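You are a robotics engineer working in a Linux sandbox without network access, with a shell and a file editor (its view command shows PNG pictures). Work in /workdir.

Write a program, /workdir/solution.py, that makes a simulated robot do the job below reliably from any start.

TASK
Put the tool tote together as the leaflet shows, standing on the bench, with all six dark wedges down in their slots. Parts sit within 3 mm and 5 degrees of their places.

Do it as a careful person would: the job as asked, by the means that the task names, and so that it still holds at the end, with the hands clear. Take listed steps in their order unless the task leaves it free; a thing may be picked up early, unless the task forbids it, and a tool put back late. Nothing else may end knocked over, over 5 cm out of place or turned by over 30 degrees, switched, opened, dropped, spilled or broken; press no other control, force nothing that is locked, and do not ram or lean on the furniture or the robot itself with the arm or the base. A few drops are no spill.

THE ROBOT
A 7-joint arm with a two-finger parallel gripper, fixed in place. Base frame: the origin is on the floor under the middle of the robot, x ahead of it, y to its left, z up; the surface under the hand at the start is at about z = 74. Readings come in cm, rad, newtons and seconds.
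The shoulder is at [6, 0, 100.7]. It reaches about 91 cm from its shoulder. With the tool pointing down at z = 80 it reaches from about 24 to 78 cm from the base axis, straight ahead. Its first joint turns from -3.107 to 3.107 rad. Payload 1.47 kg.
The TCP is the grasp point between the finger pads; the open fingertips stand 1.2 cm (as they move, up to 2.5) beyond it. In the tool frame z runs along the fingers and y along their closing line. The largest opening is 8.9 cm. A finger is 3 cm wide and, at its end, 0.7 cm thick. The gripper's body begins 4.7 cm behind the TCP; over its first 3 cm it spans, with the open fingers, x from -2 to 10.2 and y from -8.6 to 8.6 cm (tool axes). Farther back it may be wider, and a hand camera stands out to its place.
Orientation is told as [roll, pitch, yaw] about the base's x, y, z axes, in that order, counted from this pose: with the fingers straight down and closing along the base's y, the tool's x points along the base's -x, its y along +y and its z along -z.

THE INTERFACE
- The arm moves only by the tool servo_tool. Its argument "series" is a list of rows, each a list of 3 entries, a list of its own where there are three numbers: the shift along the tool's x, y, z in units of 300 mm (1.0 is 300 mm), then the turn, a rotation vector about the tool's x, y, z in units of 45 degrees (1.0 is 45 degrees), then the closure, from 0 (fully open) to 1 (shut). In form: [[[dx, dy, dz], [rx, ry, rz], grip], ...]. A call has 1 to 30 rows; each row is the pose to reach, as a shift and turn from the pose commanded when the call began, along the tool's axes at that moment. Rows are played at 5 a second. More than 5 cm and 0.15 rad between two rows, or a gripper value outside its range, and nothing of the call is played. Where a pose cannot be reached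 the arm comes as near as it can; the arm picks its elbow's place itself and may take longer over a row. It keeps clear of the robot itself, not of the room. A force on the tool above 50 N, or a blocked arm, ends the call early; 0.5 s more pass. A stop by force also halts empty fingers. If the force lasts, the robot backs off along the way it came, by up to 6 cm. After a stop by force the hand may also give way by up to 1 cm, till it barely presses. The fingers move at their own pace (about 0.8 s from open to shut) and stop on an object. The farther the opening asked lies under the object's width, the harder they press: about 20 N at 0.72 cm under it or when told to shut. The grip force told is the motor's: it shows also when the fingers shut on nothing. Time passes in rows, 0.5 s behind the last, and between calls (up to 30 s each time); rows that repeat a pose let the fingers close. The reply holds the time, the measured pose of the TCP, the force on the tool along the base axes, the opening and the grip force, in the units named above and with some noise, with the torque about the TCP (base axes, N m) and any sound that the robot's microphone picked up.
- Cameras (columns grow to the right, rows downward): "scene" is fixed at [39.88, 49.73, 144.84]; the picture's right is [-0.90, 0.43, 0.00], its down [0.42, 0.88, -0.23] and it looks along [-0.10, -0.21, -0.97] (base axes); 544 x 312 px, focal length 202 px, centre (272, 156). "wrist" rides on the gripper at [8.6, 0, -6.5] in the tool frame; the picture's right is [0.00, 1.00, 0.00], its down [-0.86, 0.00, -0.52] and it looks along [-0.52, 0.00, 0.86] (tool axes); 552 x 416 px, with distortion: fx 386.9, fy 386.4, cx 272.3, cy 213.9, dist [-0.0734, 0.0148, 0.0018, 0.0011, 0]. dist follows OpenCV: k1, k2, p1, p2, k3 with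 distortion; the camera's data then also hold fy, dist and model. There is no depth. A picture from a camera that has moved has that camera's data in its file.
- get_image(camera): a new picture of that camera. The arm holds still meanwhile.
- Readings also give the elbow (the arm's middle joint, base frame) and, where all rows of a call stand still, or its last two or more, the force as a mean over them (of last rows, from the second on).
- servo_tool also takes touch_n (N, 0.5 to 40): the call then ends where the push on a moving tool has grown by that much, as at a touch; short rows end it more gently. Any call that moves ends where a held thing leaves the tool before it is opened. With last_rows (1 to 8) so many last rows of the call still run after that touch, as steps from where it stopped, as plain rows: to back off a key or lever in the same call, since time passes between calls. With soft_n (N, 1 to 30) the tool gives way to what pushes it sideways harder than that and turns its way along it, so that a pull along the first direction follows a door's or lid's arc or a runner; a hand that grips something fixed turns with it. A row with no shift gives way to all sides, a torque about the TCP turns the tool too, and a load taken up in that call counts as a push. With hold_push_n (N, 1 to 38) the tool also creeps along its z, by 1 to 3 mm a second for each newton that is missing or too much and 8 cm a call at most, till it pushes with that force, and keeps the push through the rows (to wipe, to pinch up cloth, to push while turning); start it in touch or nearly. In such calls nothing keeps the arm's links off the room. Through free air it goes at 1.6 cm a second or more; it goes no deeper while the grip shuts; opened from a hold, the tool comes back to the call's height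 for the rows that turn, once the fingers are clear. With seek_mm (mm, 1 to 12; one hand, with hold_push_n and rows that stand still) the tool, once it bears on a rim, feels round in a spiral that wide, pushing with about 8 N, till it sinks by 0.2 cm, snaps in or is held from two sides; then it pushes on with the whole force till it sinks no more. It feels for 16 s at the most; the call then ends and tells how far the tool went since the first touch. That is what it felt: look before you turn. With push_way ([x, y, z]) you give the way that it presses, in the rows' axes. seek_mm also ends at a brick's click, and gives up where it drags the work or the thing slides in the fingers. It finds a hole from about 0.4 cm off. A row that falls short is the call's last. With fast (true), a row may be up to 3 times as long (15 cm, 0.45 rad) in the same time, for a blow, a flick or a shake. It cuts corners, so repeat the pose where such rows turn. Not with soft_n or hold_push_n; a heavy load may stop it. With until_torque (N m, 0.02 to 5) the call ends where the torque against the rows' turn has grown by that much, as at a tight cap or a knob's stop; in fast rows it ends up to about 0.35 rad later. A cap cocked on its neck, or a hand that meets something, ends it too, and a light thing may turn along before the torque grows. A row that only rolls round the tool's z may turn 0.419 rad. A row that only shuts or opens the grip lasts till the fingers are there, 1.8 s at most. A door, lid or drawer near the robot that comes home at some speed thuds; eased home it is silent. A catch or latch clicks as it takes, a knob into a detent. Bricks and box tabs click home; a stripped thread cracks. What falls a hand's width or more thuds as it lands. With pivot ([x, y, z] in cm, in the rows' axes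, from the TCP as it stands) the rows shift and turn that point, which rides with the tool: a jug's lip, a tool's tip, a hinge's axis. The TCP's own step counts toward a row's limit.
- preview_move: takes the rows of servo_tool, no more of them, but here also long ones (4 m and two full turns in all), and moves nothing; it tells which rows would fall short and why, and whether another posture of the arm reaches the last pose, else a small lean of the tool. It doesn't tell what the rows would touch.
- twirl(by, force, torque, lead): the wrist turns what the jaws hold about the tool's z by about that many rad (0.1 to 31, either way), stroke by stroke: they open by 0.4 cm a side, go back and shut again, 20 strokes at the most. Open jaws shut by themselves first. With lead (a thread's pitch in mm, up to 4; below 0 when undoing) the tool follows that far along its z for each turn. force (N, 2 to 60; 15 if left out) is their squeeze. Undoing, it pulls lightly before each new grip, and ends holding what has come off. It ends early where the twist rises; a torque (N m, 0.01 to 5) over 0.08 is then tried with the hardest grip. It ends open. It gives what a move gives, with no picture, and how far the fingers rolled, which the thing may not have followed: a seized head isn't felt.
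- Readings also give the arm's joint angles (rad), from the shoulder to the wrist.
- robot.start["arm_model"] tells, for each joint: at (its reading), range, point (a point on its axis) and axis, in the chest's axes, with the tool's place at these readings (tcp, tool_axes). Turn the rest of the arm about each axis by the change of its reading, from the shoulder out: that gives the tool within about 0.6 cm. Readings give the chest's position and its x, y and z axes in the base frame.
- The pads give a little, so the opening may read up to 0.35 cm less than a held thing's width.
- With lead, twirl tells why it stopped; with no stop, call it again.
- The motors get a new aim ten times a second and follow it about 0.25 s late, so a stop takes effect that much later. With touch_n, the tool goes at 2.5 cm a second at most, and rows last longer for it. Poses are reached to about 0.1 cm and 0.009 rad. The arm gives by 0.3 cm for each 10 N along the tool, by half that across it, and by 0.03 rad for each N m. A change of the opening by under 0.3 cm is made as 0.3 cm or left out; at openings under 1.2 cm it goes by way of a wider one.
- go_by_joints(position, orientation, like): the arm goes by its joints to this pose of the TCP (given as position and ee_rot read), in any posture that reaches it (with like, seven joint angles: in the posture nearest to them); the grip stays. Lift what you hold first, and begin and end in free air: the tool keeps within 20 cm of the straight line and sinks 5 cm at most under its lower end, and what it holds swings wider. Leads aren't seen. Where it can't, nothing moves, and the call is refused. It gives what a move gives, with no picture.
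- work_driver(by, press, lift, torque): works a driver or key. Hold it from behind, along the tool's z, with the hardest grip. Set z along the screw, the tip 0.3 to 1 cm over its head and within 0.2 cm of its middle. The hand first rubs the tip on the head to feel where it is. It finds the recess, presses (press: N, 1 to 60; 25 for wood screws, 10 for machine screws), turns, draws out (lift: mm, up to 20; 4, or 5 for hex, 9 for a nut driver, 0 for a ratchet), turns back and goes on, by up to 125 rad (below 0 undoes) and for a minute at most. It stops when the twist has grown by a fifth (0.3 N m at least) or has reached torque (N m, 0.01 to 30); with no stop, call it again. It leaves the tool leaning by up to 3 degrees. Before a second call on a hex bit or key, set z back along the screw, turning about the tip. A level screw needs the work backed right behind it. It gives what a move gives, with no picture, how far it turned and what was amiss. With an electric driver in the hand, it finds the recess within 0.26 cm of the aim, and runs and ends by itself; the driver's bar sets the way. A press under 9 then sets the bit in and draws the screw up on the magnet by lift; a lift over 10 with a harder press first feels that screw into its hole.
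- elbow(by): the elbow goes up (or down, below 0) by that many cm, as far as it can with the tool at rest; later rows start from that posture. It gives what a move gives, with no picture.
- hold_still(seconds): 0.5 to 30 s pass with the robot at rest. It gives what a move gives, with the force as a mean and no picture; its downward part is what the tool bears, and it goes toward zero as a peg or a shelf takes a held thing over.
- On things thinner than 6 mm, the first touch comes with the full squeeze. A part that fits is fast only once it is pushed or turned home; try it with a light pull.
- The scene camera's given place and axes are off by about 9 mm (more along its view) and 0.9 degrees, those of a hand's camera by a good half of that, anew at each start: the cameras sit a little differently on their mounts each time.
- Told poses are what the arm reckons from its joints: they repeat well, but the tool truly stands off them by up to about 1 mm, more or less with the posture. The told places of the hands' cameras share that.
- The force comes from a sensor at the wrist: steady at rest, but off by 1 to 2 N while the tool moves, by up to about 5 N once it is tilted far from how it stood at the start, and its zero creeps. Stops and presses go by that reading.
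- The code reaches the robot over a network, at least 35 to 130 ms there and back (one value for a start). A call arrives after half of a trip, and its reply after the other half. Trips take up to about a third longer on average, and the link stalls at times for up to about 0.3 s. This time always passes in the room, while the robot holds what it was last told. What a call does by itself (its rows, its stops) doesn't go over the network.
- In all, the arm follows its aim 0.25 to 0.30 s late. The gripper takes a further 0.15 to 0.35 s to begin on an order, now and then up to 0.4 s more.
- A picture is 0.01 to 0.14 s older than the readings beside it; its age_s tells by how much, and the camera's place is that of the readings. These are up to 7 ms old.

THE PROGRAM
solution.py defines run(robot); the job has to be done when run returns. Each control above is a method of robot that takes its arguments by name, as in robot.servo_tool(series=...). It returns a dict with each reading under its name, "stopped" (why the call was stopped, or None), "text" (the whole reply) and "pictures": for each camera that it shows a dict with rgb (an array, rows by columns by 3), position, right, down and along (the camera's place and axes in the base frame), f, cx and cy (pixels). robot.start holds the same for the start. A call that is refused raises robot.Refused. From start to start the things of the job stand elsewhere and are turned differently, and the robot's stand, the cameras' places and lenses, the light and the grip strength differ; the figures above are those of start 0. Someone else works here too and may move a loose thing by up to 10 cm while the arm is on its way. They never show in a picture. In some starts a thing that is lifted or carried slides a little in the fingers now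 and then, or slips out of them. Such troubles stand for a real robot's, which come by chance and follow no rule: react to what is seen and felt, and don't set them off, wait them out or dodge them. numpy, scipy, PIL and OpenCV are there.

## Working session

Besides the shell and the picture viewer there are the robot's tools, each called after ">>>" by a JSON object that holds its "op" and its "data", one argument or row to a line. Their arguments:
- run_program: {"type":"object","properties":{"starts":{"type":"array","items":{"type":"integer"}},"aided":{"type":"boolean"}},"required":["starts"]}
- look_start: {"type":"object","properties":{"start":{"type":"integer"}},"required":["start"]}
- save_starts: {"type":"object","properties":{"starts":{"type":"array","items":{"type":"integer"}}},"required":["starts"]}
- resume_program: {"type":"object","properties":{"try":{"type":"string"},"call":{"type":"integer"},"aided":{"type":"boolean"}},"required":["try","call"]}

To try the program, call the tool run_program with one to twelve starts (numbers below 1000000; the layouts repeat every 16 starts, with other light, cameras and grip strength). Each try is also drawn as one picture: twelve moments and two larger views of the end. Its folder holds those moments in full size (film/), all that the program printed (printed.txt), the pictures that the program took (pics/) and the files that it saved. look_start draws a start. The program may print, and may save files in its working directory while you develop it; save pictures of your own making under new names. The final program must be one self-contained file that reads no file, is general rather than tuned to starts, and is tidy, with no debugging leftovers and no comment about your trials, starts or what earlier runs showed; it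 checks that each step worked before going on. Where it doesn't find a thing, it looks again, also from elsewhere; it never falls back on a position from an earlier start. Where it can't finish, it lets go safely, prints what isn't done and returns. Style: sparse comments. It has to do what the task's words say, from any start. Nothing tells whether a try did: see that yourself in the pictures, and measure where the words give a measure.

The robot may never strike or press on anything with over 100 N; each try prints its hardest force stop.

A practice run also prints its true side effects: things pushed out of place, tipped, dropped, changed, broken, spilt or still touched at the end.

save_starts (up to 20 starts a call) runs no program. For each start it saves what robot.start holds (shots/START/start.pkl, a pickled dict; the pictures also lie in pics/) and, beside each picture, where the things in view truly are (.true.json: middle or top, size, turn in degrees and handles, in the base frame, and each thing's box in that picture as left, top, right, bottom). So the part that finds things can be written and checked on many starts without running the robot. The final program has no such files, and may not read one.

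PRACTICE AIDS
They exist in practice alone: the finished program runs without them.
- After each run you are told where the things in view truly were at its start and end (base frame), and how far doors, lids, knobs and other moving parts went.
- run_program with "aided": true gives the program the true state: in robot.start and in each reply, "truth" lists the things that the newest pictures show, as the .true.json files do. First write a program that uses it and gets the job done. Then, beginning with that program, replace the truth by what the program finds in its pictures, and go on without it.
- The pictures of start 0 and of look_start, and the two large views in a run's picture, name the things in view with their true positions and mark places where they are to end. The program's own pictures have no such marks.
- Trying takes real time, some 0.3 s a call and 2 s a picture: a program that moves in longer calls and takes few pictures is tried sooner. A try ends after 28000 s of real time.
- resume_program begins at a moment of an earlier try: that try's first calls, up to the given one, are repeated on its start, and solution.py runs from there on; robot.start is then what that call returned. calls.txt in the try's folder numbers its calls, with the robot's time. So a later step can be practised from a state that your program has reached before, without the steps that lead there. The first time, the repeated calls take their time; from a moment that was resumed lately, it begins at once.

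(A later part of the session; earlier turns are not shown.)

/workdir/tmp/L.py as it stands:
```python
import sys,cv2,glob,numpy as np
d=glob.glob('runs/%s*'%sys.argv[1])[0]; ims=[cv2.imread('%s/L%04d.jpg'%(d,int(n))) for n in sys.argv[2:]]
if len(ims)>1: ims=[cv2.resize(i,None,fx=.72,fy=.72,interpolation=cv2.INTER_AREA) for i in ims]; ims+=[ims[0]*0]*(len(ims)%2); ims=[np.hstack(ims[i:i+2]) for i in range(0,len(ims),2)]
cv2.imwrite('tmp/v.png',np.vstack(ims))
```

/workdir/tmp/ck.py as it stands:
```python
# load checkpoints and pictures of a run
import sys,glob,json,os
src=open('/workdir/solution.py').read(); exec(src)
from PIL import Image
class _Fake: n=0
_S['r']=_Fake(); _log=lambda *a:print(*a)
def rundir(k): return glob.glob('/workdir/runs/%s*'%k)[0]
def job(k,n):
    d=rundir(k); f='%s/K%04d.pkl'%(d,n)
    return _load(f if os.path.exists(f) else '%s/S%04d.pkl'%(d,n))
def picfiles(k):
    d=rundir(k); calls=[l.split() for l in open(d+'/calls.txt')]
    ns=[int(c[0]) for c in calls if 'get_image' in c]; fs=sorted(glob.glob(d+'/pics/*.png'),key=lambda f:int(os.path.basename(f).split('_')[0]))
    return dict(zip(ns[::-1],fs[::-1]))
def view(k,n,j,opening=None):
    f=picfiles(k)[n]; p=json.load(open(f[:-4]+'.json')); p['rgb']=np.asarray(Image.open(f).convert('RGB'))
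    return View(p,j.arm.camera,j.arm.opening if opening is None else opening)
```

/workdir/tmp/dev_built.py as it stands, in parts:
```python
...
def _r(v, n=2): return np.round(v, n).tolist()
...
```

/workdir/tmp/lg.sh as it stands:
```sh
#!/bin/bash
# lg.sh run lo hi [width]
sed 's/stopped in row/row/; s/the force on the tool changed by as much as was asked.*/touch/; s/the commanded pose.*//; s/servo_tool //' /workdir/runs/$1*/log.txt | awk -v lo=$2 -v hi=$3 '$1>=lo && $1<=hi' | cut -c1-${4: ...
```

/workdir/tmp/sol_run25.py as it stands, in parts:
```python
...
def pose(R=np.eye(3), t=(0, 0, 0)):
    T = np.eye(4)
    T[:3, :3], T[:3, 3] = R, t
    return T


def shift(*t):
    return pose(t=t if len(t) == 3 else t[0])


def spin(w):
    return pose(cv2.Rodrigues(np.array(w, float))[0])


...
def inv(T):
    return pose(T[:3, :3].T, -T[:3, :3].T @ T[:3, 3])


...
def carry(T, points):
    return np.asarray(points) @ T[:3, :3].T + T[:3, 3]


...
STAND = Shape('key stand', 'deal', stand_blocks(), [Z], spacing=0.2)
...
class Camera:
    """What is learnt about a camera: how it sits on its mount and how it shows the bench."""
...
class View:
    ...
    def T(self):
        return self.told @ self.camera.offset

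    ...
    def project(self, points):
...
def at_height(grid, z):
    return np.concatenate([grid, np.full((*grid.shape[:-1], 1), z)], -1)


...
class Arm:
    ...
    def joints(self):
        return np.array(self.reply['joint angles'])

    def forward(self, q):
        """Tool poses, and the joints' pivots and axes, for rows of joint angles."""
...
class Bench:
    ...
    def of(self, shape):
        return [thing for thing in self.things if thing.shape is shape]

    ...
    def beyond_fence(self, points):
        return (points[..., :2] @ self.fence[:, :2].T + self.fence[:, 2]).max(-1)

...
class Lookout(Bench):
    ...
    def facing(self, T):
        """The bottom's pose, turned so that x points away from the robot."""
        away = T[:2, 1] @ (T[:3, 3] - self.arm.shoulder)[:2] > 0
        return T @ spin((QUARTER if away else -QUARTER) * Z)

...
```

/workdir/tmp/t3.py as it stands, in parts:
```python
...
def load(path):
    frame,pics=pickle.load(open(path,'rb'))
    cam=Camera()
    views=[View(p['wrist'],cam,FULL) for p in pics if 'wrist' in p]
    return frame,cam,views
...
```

```bash
cd /workdir; tmp/lg.sh 025_start218 865 2000 150 | grep -v "look held\|creep\|align\|force\|check True" | head -70; grep -n "stopped\|Stopped" runs/025_start218/calls.txt | head
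```

```text
 865 look  bar left 4.72 tote 0.85/459 [39.44, 40.12, 73.85] [0.0, 0.0] 
 868   opening 2.39
 868 feed 4.7
 894 look  bar left 2.96 tote 0.83/535 [39.42, 40.16, 73.81] [-0.0, 0.0] 
 894 check False False [2.96, -0.01, 0.0] [-0.0, 0.0, -0.003]
 894 == next handle bar done 10 clock 1848.8 cpu 285
 894 push 2.96
 899 look  bar left 2.96 tote 0.81/173 [39.42, 40.12, 73.82] [0.0, 0.001] 
 902 look  bar left 0.35 tote 0.83/284 [39.44, 40.13, 73.87] [0.0, 0.0] 
 905 look  bar left -0.67 tote 0.85/330 [39.42, 40.15, 73.85] [0.0, 0.0] 
 906 look  bar left -0.68 tote 0.85/330 [39.44, 40.14, 73.85] [0.0, 0.0] 
 906 check False False [-0.63, 0.25, 0.05] [0.001, 0.018, -0.007]
 907 == next handle bar done 10 clock 1871.0 cpu 288
 907 push 0.68
 912 look  bar left 0.71 tote 0.91/361 [39.49, 40.11, 73.88] [-0.0, -0.0] 
 915 look  bar left 0.04 tote 0.88/367 [39.48, 40.09, 73.9] [-0.0, 0.0] 
 916 look  bar left 0.06 tote 0.88/370 [39.49, 40.09, 73.89] [-0.0, -0.0] 
 917 == next wedge done 11 clock 1887.9 cpu 289
 917 take wedge [40.9, 11.8, 75.9] G [1.2, 0.0, 4.35] tilt 0.0 w 2.4 goal 0.7
 921 look  tote 0.28/3 [39.49, 40.09, 73.78] [0.0, 0.0] 
 924   opening 2.39
 924   route low 44 2 top 17.0
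 954 look  tote 0.89/453 [39.45, 40.11, 73.83] [0.0, 0.0] 
 954 == next wedge done 12 clock 1952.9 cpu 294
 954 take wedge [50.2, 24.5, 74.4] G [-2.33, 0.0, 3.2] tilt 0.26 w 2.4 goal [58.5, 29.5, 74.4]
 957 look  tote 0.87/75 [39.37, 40.15, 73.83] [-0.0, -0.0] 
 960   opening 2.39
 960 set_down
 960   route OLD 35 5 top 10.0
 975 look  tote 0.00/0 [39.37, 40.15, 73.78] [0.0, 0.0] 
 975 == next wedge done 12 clock 2001.7 cpu 302
 975 take wedge [59.0, 27.5, 74.4] G [-2.4, 0.0, 3.55] tilt 0.52 w 2.4 goal [53.0, 23.0, 73.8]
 979 look  tote 0.79/91 [39.45, 40.25, 73.85] [0.0, -0.0] 
 982   opening 2.39
 982 set_down
 982   route low 38 7 top 2.5
 985   ! row 7: the arm was blocked (forearm on something outside); 
 987 TROUBLE stopped on the way
 988 set_down
 988   route short 0 3 top 4.0
1000   ! row 3: the arm was blocked (forearm on something outside); 
1003   ! row 5: the arm was blocked (forearm on something outside); 
1004 look  tote 0.84/182 [39.51, 40.17, 73.88] [-0.0, -0.0] ['wedge']
1004 == next wedge done 12 clock 2063.9 cpu 312
1004 find wedge [52.0, 24.2, 75.9]
1015   cand [(0.85, 141, [51.5, 23.5, 75.9], [-0.0, -0.0, 1.0]), (0.84, 142, [51.5, 23.5, 75.9], [0.0, -0.0, 1.0]), (0.84, 143, [51.5, 23.5, 75.9], [-
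1015   found [51.5, 23.5, 75.9] up [-0.0, -0.0, 1.0]
1015 take wedge [51.5, 23.5, 75.9] G [1.2, 0.0, 4.35] tilt 0.0 w 2.4 goal 0.7
1018 look  tote 0.87/128 [39.43, 40.14, 73.84] [-0.0, -0.0] 
1021   opening 2.39
1021   route low 84 2 top 17.0
1022   ! row 24: the held thing left the tool; 
1024 TROUBLE the wedge slipped out
1024 == next wedge done 12 clock 2133.6 cpu 324
1024 find wedge [61.3, 39.6, 75.9]
1033   cand [(0.87, 124, [63.6, 35.5, 74.4], [-1.0, 0.0, 0.0]), (0.87, 124, [63.6, 35.5, 74.4], [-1.0, 0.0, 0.0]), (0.46, 143, [63.5, 35.5, 74.9], [-0
1033   found [63.6, 35.5, 74.4] up [-1.0, 0.0, 0.0]
1033 take wedge [63.6, 35.5, 74.4] G [-1.95, 0.0, 2.6] tilt 0.0 w 2.4 goal [58.5, 31.0, 74.4]
1037 look  tote 0.48/10 [39.42, 40.09, 73.78] [0.0, 0.0] 
1040   opening 2.39
1040 set_down
1040   route low 9 2 top 2.5
1053 look  tote 0.50/35 [39.42, 40.09, 73.78] [-0.0, -0.0] 
1053 == next wedge done 12 clock 2202.8 cpu 339
1053 take wedge [59.1, 29.1, 74.4] G [-2.4, 0.0, 3.55] tilt 0.52 w 2.4 goal [59.0, 29.0, 73.8]
1056 look  tote 0.76/78 [39.35, 40.25, 73.85] [0.0, 0.0] 
1059   opening 2.39
1059 set_down
1059   route low 7 34 top 2.5
1064   ! row 8: the arm was blocked (forearm on something outside); 
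```

View /workdir/runs/025_start218/film.png

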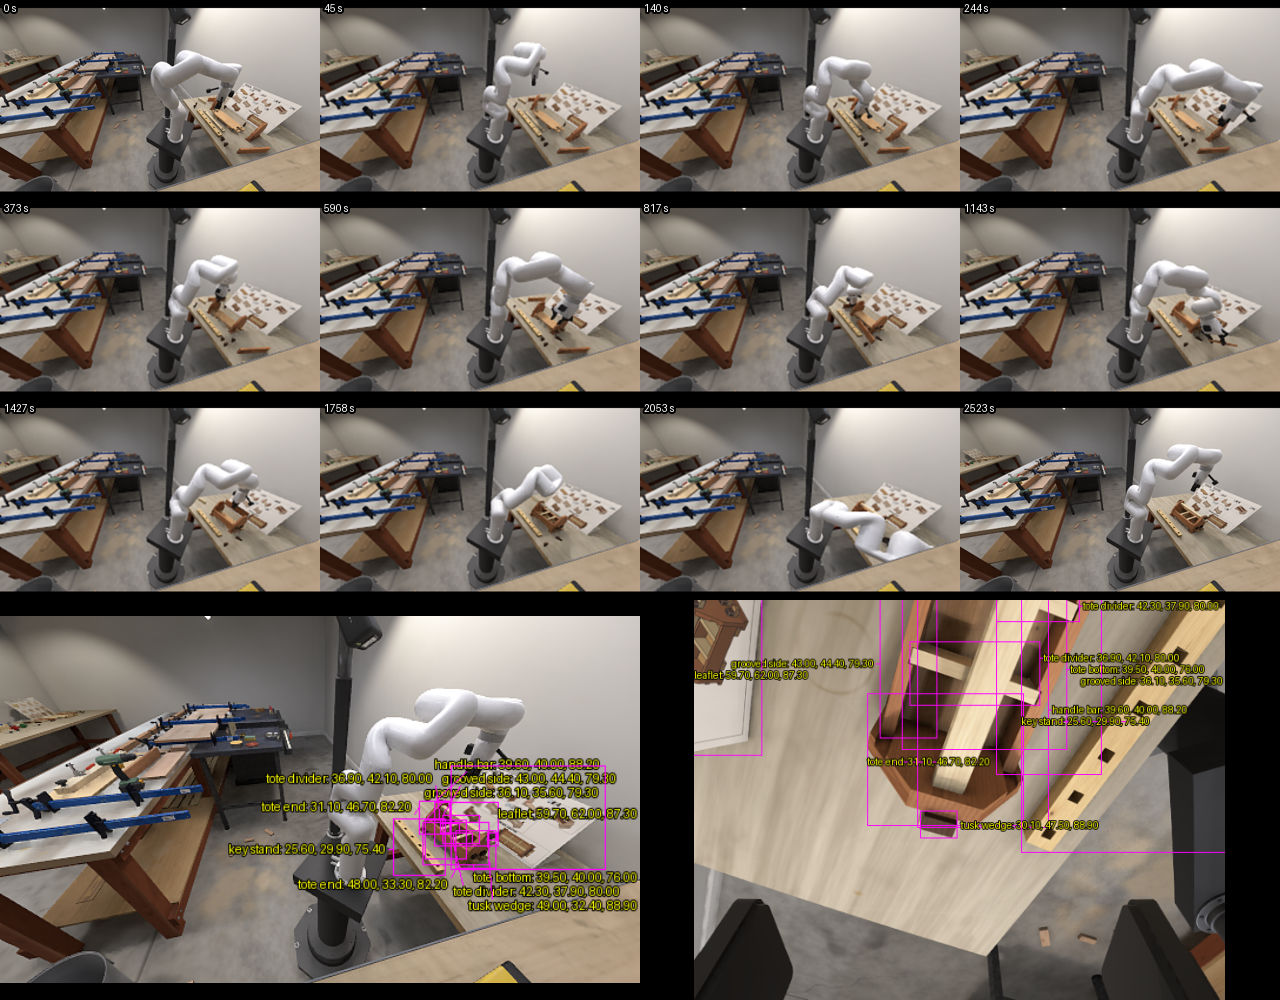

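```bash
cd /workdir; ls runs/025_start218/film; tmp/lg.sh 025_start218 1056 1200 150 | grep -v "look held\|creep\|align\|force\|check True" | head -30; sed -n '984,990p;1000p;1003p;1064p' runs/025_start218/calls.txt | cut -c1-300
cat > tmp/a9.py <<'E'
exec(open('tmp/ck.py').read())
for n in 979,1004,1056,1060,1066,1067,1068,1069,1070:
    try: j=job('025_start218',n)
    except Exception as e: continue
    print(n,_r(j.arm.T[:3,3],1),_r(j.arm.T[:3,2]),_r(j.arm.joints),j.arm.reply['elbow'])
import glob
fs=sorted(glob.glob(rundir('025_start218')+'/K*.pkl'))
for f in fs:
    n=int(f[-8:-4])
    if 980<n<1080:
        j=job('025_start218',n); st=j.of(STAND)[0]; F=shift(st.T[:3,3])@pose(j.facing(j.bottom.T)[:3,:3]); F=shift(st.T[:3,3])@j.square
        if F[:2,1]@j.ahead<0: F=F@spin(np.pi*Z)
        piv=j.arm.forward(j.arm.joints[None])[1][0]
        print(n,'tcp',_r(j.arm.T[:3,3],1),'z',_r(j.arm.T[:3,2]),'q',_r(j.arm.joints)); print('    piv(right,ahead,up)',_r(carry(inv(F),piv[3:]),0), 'fence',_r(j.beyond_fence(piv[3:]),0))
print(_r(carry(inv(F),j.outline),0))
E
OMP_NUM_THREADS=1 python3 tmp/a9.py
```

```text
00_0s.png
01_45s.png
02_140s.png
03_244s.png
04_373s.png
05_590s.png
06_817s.png
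07_1143s.png
08_1427s.png
09_1758s.png
10_2053s.png
11_2523s.png
1056 look  tote 0.76/78 [39.35, 40.25, 73.85] [0.0, 0.0] 
1059   opening 2.39
1059 set_down
1059   route low 7 34 top 2.5
1064   ! row 8: the arm was blocked (forearm on something outside); 
1083   ! row 4: the arm was blocked (forearm on something outside); 
1084 look  tote 0.82/153 [39.46, 40.16, 73.89] [-0.0, -0.0] ['wedge']
1084 == next wedge done 12 clock 2261.9 cpu 349
1084 find wedge [59.0, 29.0, 75.9]
1096   cand [(0.78, 154, [57.1, 29.0, 74.9], [0.0, 0.9, 0.3]), (0.48, 128, [57.0, 29.2, 74.4], [-1.0, 0.0, 0.0]), (0.45, 128, [57.0, 29.1, 74.4], [-1.
1096   found [57.1, 29.0, 74.9] up [0.0, 0.94, 0.34]
1096 take wedge [57.1, 29.0, 74.9] G [0.0, 1.65, 3.02] tilt 0.09 w 1.2 goal [57.0, 3.1, 74.2]
1101 look  tote 0.77/64 [39.3, 40.12, 73.79] [-0.022, -0.022] 
1104   opening 1.2
1104 set_down
1104   route low 30 2 top 4.7
1119 look  tote 0.00/0 [39.3, 40.12, 73.78] [0.0, 0.0] 
1119 == next wedge done 12 clock 2355.2 cpu 366
1119 take wedge [57.5, 4.9, 74.9] G [0.0, 1.34, 3.97] tilt 0.17 w 1.2 goal [56.0, 5.0, 73.8]
1123 look  tote 0.00/0 [39.3, 40.12, 73.78] [0.0, 0.0] 
1126   opening 1.2
1126 set_down
1126   route low 9 32 top 2.5
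1141 look  tote 0.00/0 [39.3, 40.12, 73.78] [-0.0, -0.0] 
1141 == next wedge done 12 clock 2403.3 cpu 374
1141 take wedge [56.0, 5.2, 75.9] G [1.2, 0.0, 4.35] tilt 0.0 w 2.4 goal 0.7
1145 look  tote 0.00/0 [39.3, 40.12, 73.78] [-0.0, -0.0] 
1148   opening 2.39
1148   route low 92 2 top 17.0
1178 look  tote 0.85/362 [39.42, 40.13, 73.84] [-0.0, 0.0] 
984 2035.7 s servo_tool
985 2038.8 s servo_tool
986 2040.0 s servo_tool
987 2041.0 s servo_tool
988 2041.0 s get_image
989 2043.1 s servo_tool
990 2043.2 s get_image
1000 2058.7 s servo_tool
1003 2063.9 s servo_tool
1064 2235.0 s servo_tool
979 [60.1, 23.2, 82.0] [-0.13, 0.48, -0.87] [0.18, 0.59, 0.08, 1.72, 0.61, 0.94, 1.16] [26.21, 4.01, 122.2]
1004 [52.5, 22.0, 78.4] [-0.62, 0.6, -0.5] [-0.44, 1.13, 0.8, 1.44, 0.13, 1.42, -2.18] [33.01, -8.4, 110.0]
1056 [60.3, 24.8, 82.0] [-0.13, 0.48, -0.87] [0.03, 0.63, 0.29, 1.7, 0.46, 0.89, 1.26] [27.2, 2.1, 121.39]
982 tcp [59.3, 26.3, 76.8] z [-0.13, 0.48, -0.87] q [0.22, 0.69, 0.1, 1.72, 0.64, 0.82, 1.15]
    piv(right,ahead,up) [[19.0, -16.0, 46.0], [32.0, 10.0, 26.0], [32.0, 10.0, 26.0], [33.0, 18.0, 16.0]] fence [-5.0, -14.0, -14.0, -17.0]
988 tcp [53.8, 22.5, 82.3] z [-0.61, 0.61, -0.5] q [-0.43, 1.09, 0.83, 1.39, 0.15, 1.48, -2.14]
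    piv(right,ahead,up) [[32.0, -22.0, 37.0], [45.0, 8.0, 24.0], [45.0, 8.0, 24.0], [38.0, 15.0, 16.0]] fence [9.0, -3.0, -3.0, -12.0]
990 tcp [53.8, 22.5, 80.0] z [-0.62, 0.61, -0.5] q [-0.41, 1.14, 0.81, 1.36, 0.13, 1.48, -2.15]
    piv(right,ahead,up) [[32.0, -21.0, 36.0], [45.0, 9.0, 22.0], [45.0, 9.0, 22.0], [38.0, 15.0, 14.0]] fence [9.0, -3.0, -3.0, -12.0]
1004 tcp [52.5, 22.0, 78.4] z [-0.62, 0.6, -0.5] q [-0.44, 1.13, 0.8, 1.44, 0.13, 1.42, -2.18]
    piv(right,ahead,up) [[32.0, -22.0, 36.0], [44.0, 8.0, 21.0], [44.0, 8.0, 21.0], [38.0, 14.0, 12.0]] fence [9.0, -3.0, -3.0, -11.0]
1018 tcp [50.6, 24.4, 84.2] z [0.0, -0.0, -1.0] q [0.51, 0.29, -0.01, 2.06, -0.0, 0.79, 1.3]
    piv(right,ahead,up) [[11.0, -22.0, 53.0], [19.0, 6.0, 35.0], [19.0, 6.0, 35.0], [22.0, 14.0, 25.0]] fence [-6.0, -20.0, -20.0, -23.0]
1021 tcp [50.6, 24.4, 78.2] z [0.0, -0.0, -1.0] q [0.51, 0.41, -0.01, 2.09, -0.0, 0.65, 1.3]
    piv(right,ahead,up) [[12.0, -19.0, 52.0], [20.0, 7.0, 29.0], [20.0, 7.0, 29.0], [22.0, 14.0, 19.0]] fence [-8.0, -20.0, -20.0, -23.0]
1037 tcp [64.0, 35.2, 82.3] z [0.0, -0.0, -1.0] q [0.46, 0.9, 0.15, 1.13, -0.13, 1.12, 1.36]
    piv(right,ahead,up) [[15.0, -10.0, 41.0], [22.0, 23.0, 33.0], [22.0, 23.0, 33.0], [23.0, 31.0, 23.0]] fence [-12.0, -27.0, -27.0, -21.0]
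1040 tcp [63.9, 35.2, 76.3] z [0.0, -0.0, -1.0] q [0.46, 0.98, 0.14, 1.16, -0.13, 1.01, 1.36]
    piv(right,ahead,up) [[15.0, -9.0, 39.0], [22.0, 23.0, 27.0], [22.0, 23.0, 27.0], [23.0, 31.0, 18.0]] fence [-12.0, -27.0, -27.0, -21.0]
1043 tcp [59.1, 28.5, 79.0] z [0.0, -0.0, -1.0] q [0.47, 0.66, 0.03, 1.64, -0.02, 0.84, 1.81]
    piv(right,ahead,up) [[14.0, -14.0, 47.0], [23.0, 15.0, 30.0], [23.0, 15.0, 30.0], [25.0, 23.0, 20.0]] fence [-10.0, -24.0, -24.0, -26.0]
1053 tcp [59.1, 28.5, 82.5] z [0.0, -0.0, -1.0] q [0.45, 0.6, 0.05, 1.62, -0.04, 0.92, 1.82]
    piv(right,ahead,up) [[14.0, -15.0, 48.0], [23.0, 15.0, 33.0], [23.0, 15.0, 33.0], [25.0, 23.0, 23.0]] fence [-9.0, -23.0, -23.0, -26.0]
1056 tcp [60.3, 24.8, 82.0] z [-0.13, 0.48, -0.87] q [0.03, 0.63, 0.29, 1.7, 0.46, 0.89, 1.26]
    piv(right,ahead,up) [[21.0, -19.0, 48.0], [34.0, 9.0, 31.0], [34.0, 9.0, 31.0], [35.0, 17.0, 21.0]] fence [-1.0, -12.0, -12.0, -16.0]
1059 tcp [59.4, 27.8, 76.8] z [-0.13, 0.48, -0.87] q [0.08, 0.73, 0.3, 1.7, 0.48, 0.78, 1.25]
    piv(right,ahead,up) [[21.0, -16.0, 45.0], [31.0, 11.0, 26.0], [31.0, 11.0, 26.0], [32.0, 19.0, 16.0]] fence [-3.0, -15.0, -15.0, -19.0]
1063 tcp [59.6, 27.1, 80.0] z [-0.23, 0.83, -0.5] q [-0.65, 1.25, 1.09, 1.66, 0.01, 0.86, -1.78]
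    piv(right,ahead,up) [[35.0, -27.0, 34.0], [40.0, 5.0, 20.0], [40.0, 5.0, 20.0], [37.0, 16.0, 14.0]] fence [14.0, -4.0, -4.0, -13.0]
[[47.0, 59.0, -0.0], [-35.0, 59.0, -0.0], [-35.0, -3.0, -0.0], [47.0, -3.0, -0.0], [47.0, 59.0, 26.0], [-35.0, 59.0, 26.0], [-35.0, -3.0, 26.0], [47.0, -3.0, 26.0]]
```

```bash
cd /workdir; cat > tmp/a9.py <<'E'
exec(open('tmp/ck.py').read())
d=rundir('025_start218')
a=cv2.imread(d+'/film/10_2053s.png'); f=sorted(glob.glob(d+'/pics/*scene.png'))[0]; b=cv2.imread(f)
p=json.load(open(f[:-4]+'.json')); p['rgb']=b[...,::-1]; v=View(p,Camera())
j=job('025_start218',1004)
b=cv2.resize(b,None,fx=2,fy=2,interpolation=cv2.INTER_CUBIC)
for n,c in (1004,(0,0,255)),(1063,(255,0,0)):
    j=job('025_start218',n)
    piv=j.arm.forward(j.arm.joints[None])[1][0]
    uv=(v.project(np.r_[piv,[j.arm.T[:3,3]]])[0]*2).astype(np.int32); cv2.polylines(b,[uv],False,c,2)
h=j.visited[ConvexHull(j.visited).vertices]
for z,c in (74,(0,255,0)),(104,(0,255,255)):
  cv2.polylines(b,[(v.project(at_height(h,z))[0]*2).astype(np.int32)],True,c,1)
print(a.shape,b.shape,p['position'])
a=cv2.resize(a,(b.shape[1],a.shape[0]*b.shape[1]//a.shape[1]))
cv2.imwrite('tmp/v.png',np.r_[a,b])
E
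OMP_NUM_THREADS=1 python3 tmp/a9.py
```

```text
(400, 640, 3) (624, 1088, 3) [21.45, -49.1, 145.36]
```

View /workdir/tmp/v.png

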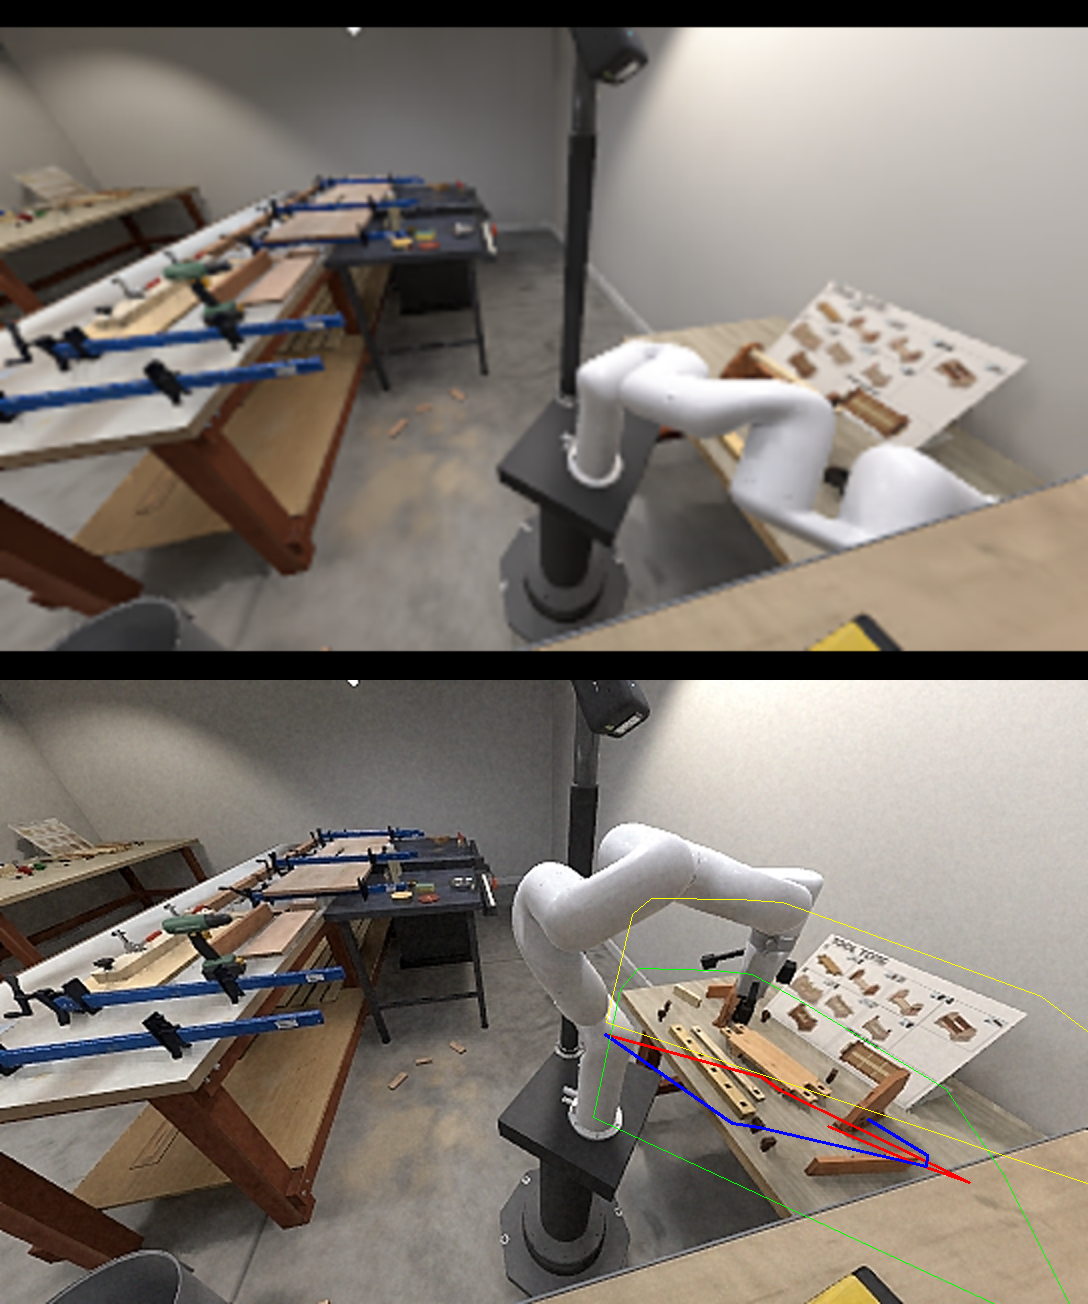

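```bash
cd /workdir; tmp/lg.sh 025_start212 385 470 170 | grep -v "force" | head -50; OMP_NUM_THREADS=1 python3 tmp/L.py 025_start212 398 403
```

```text
 389   creep False steps 5 of 1.3 F [0.8, 1.2, 1.1, 1.1, 2.8, 4.6]
 392 look  tote 0.81/174 [44.41, 37.79, 73.95]  
 392 check True False [0.13, -0.08, 0.0] [-0.0, 0.0, -0.008]
 392 == next side done 6 clock 786.5 cpu 143
 392 take side [25.3, 57.2, 76.6] G [-1.3, 0.0, 4.85] tilt 0.0 w 1.2 goal 0.0
 395 look  tote 0.74/32 [44.41, 37.79, 73.96]  
 398 look held 0.68/81 d[0.03, -0.02, -0.14] r[-0.001, 0.003, -0.0] tote 0.47/3 [44.41, 37.79, 73.96]  
 398   opening 1.19
 398   route low 56 2 top 14.3
 403 look held 0.86/82 d[0.01, -0.0, -0.43] r[-0.001, -0.049, -0.002] left 11.06 miss [[-2.4, -4.2, -5.1], [-2.2, -6.0, 5.2]] rot [0.002, 0.049, 0.009] tote 0.87/153 [44.
 403 align 9.85 0
 405 look held 0.86/82 d[0.01, -0.0, -0.44] r[-0.001, -0.049, -0.002] left 10.48 miss [[-0.3, 0.5, -4.7], [-0.1, 0.3, 4.8]] rot [0.002, 0.046, 0.001] tote 0.87/152 [44.4,
 407 look held 0.86/82 d[0.02, -0.0, -0.44] r[-0.001, -0.049, -0.002] left 10.57 miss [[-1.8, -0.6, -4.9], [-1.6, 0.6, 4.9]] rot [-0.002, 0.047, -0.006] tote 0.87/152 [44
 409 look held 0.86/82 d[0.02, -0.0, -0.44] r[-0.001, -0.049, -0.002] left 10.58 miss [[-2.1, -0.4, -4.9], [-1.8, -0.1, 5.0]] rot [-0.0, 0.048, -0.001] tote 0.91/152 [44.
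 411 look held 0.86/82 d[0.01, -0.0, -0.44] r[-0.001, -0.049, -0.002] left 10.57 miss [[-1.9, 1.0, -5.1], [-1.6, 0.6, 5.2]] rot [0.003, 0.049, 0.002] tote 0.92/153 [44.36
 413 look held 0.82/91 d[0.11, -0.0, -0.06] r[-0.0, -0.086, -0.001] left 10.16 miss [[-3.0, -0.0, -8.8], [-2.3, -0.2, 9.0]] rot [-0.0, 0.085, 0.001] tote 0.92/152 [44.35,
 415 look held 0.82/91 d[0.11, -0.0, -0.06] r[-0.0, -0.086, -0.002] left 10.60 miss [[-1.4, -0.3, -5.1], [-1.1, -0.3, 5.2]] rot [-0.002, 0.05, 0.0] tote 0.92/152 [44.37, 
 425   creep True steps 9 of 0.85 F [-0.6, -0.7, -0.5, -0.6, -0.6, -0.5, -0.5, -0.6, -0.7, -0.7]
 429   creep True steps 3 of 0.3 F [0.9, 1.2, 1.2, 1.6]
 433   creep False steps 3 of 0.9 F [-0.2, 0.4, 1.0, 1.6]
 434 look held 0.84/91 d[0.1, 0.0, -0.07] r[-0.0, -0.085, 0.001] left 9.49 miss [[1.9, -1.4, -4.6], [2.1, 0.1, 4.7]] rot [-0.002, 0.045, -0.007] tote 0.92/146 [44.38, 37.
 434 withdraw
 435 align 9.85 1
 437 look held 0.83/91 d[0.1, -0.0, -0.06] r[-0.0, -0.085, -0.0] left 10.46 miss [[-0.8, -0.6, -4.8], [-0.5, 0.2, 4.9]] rot [-0.001, 0.046, -0.004] tote 0.93/152 [44.32, 
 439 look held 0.83/91 d[0.1, -0.0, -0.06] r[-0.0, -0.085, -0.001] left 10.61 miss [[-1.3, 1.3, -4.7], [-1.1, 0.7, 4.7]] rot [0.003, 0.045, 0.003] tote 0.92/152 [44.33, 3
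 441 look held 0.83/91 d[0.1, -0.0, -0.06] r[-0.0, -0.085, -0.001] left 10.55 miss [[-1.5, -0.0, -4.6], [-1.3, -0.7, 4.7]] rot [0.001, 0.045, 0.003] tote 0.92/152 [44.32,
 443 look held 0.82/91 d[0.1, -0.0, -0.06] r[0.0, -0.085, -0.001] left 10.63 miss [[-0.8, -0.3, -4.7], [-0.6, 0.3, 4.8]] rot [0.001, 0.045, -0.003] tote 0.92/152 [44.33, 
 445 look held 0.83/91 d[0.1, -0.0, -0.06] r[0.0, -0.085, -0.001] left 10.57 miss [[-1.2, -0.2, -5.2], [-0.9, -0.1, 5.3]] rot [-0.004, 0.051, -0.0] tote 0.92/151 [44.33, 
 454   creep True steps 8 of 0.82 F [-0.5, -0.5, -0.4, -0.4, -0.4, -0.4, -0.4, -0.5, -0.5]
 458   creep True steps 3 of 0.3 F [0.9, 0.9, 1.0, 1.0]
 463   creep False steps 4 of 0.9 F [-0.6, -0.7, -0.4, 0.5, 1.2]
 464 look held 0.82/91 d[0.1, 0.0, -0.06] r[-0.0, -0.085, 0.0] left 9.44 miss [[2.1, -1.5, -5.3], [2.3, -1.0, 5.4]] rot [-0.003, 0.051, -0.003] tote 0.93/144 [44.3, 37.87
 464 withdraw
 465 align 9.85 2
 467 look held 0.79/91 d[0.09, -0.0, -0.06] r[-0.0, -0.085, -0.001] left 10.53 miss [[0.3, -0.5, -5.0], [0.5, 0.8, 5.0]] rot [0.0, 0.048, -0.006] tote 0.93/152 [44.26, 37
 469 look held 0.80/91 d[0.09, -0.0, -0.06] r[-0.0, -0.084, -0.001] left 10.62 miss [[-1.4, 1.8, -4.5], [-1.2, 1.0, 4.5]] rot [-0.001, 0.043, 0.004] tote 0.92/152 [44.25,
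```

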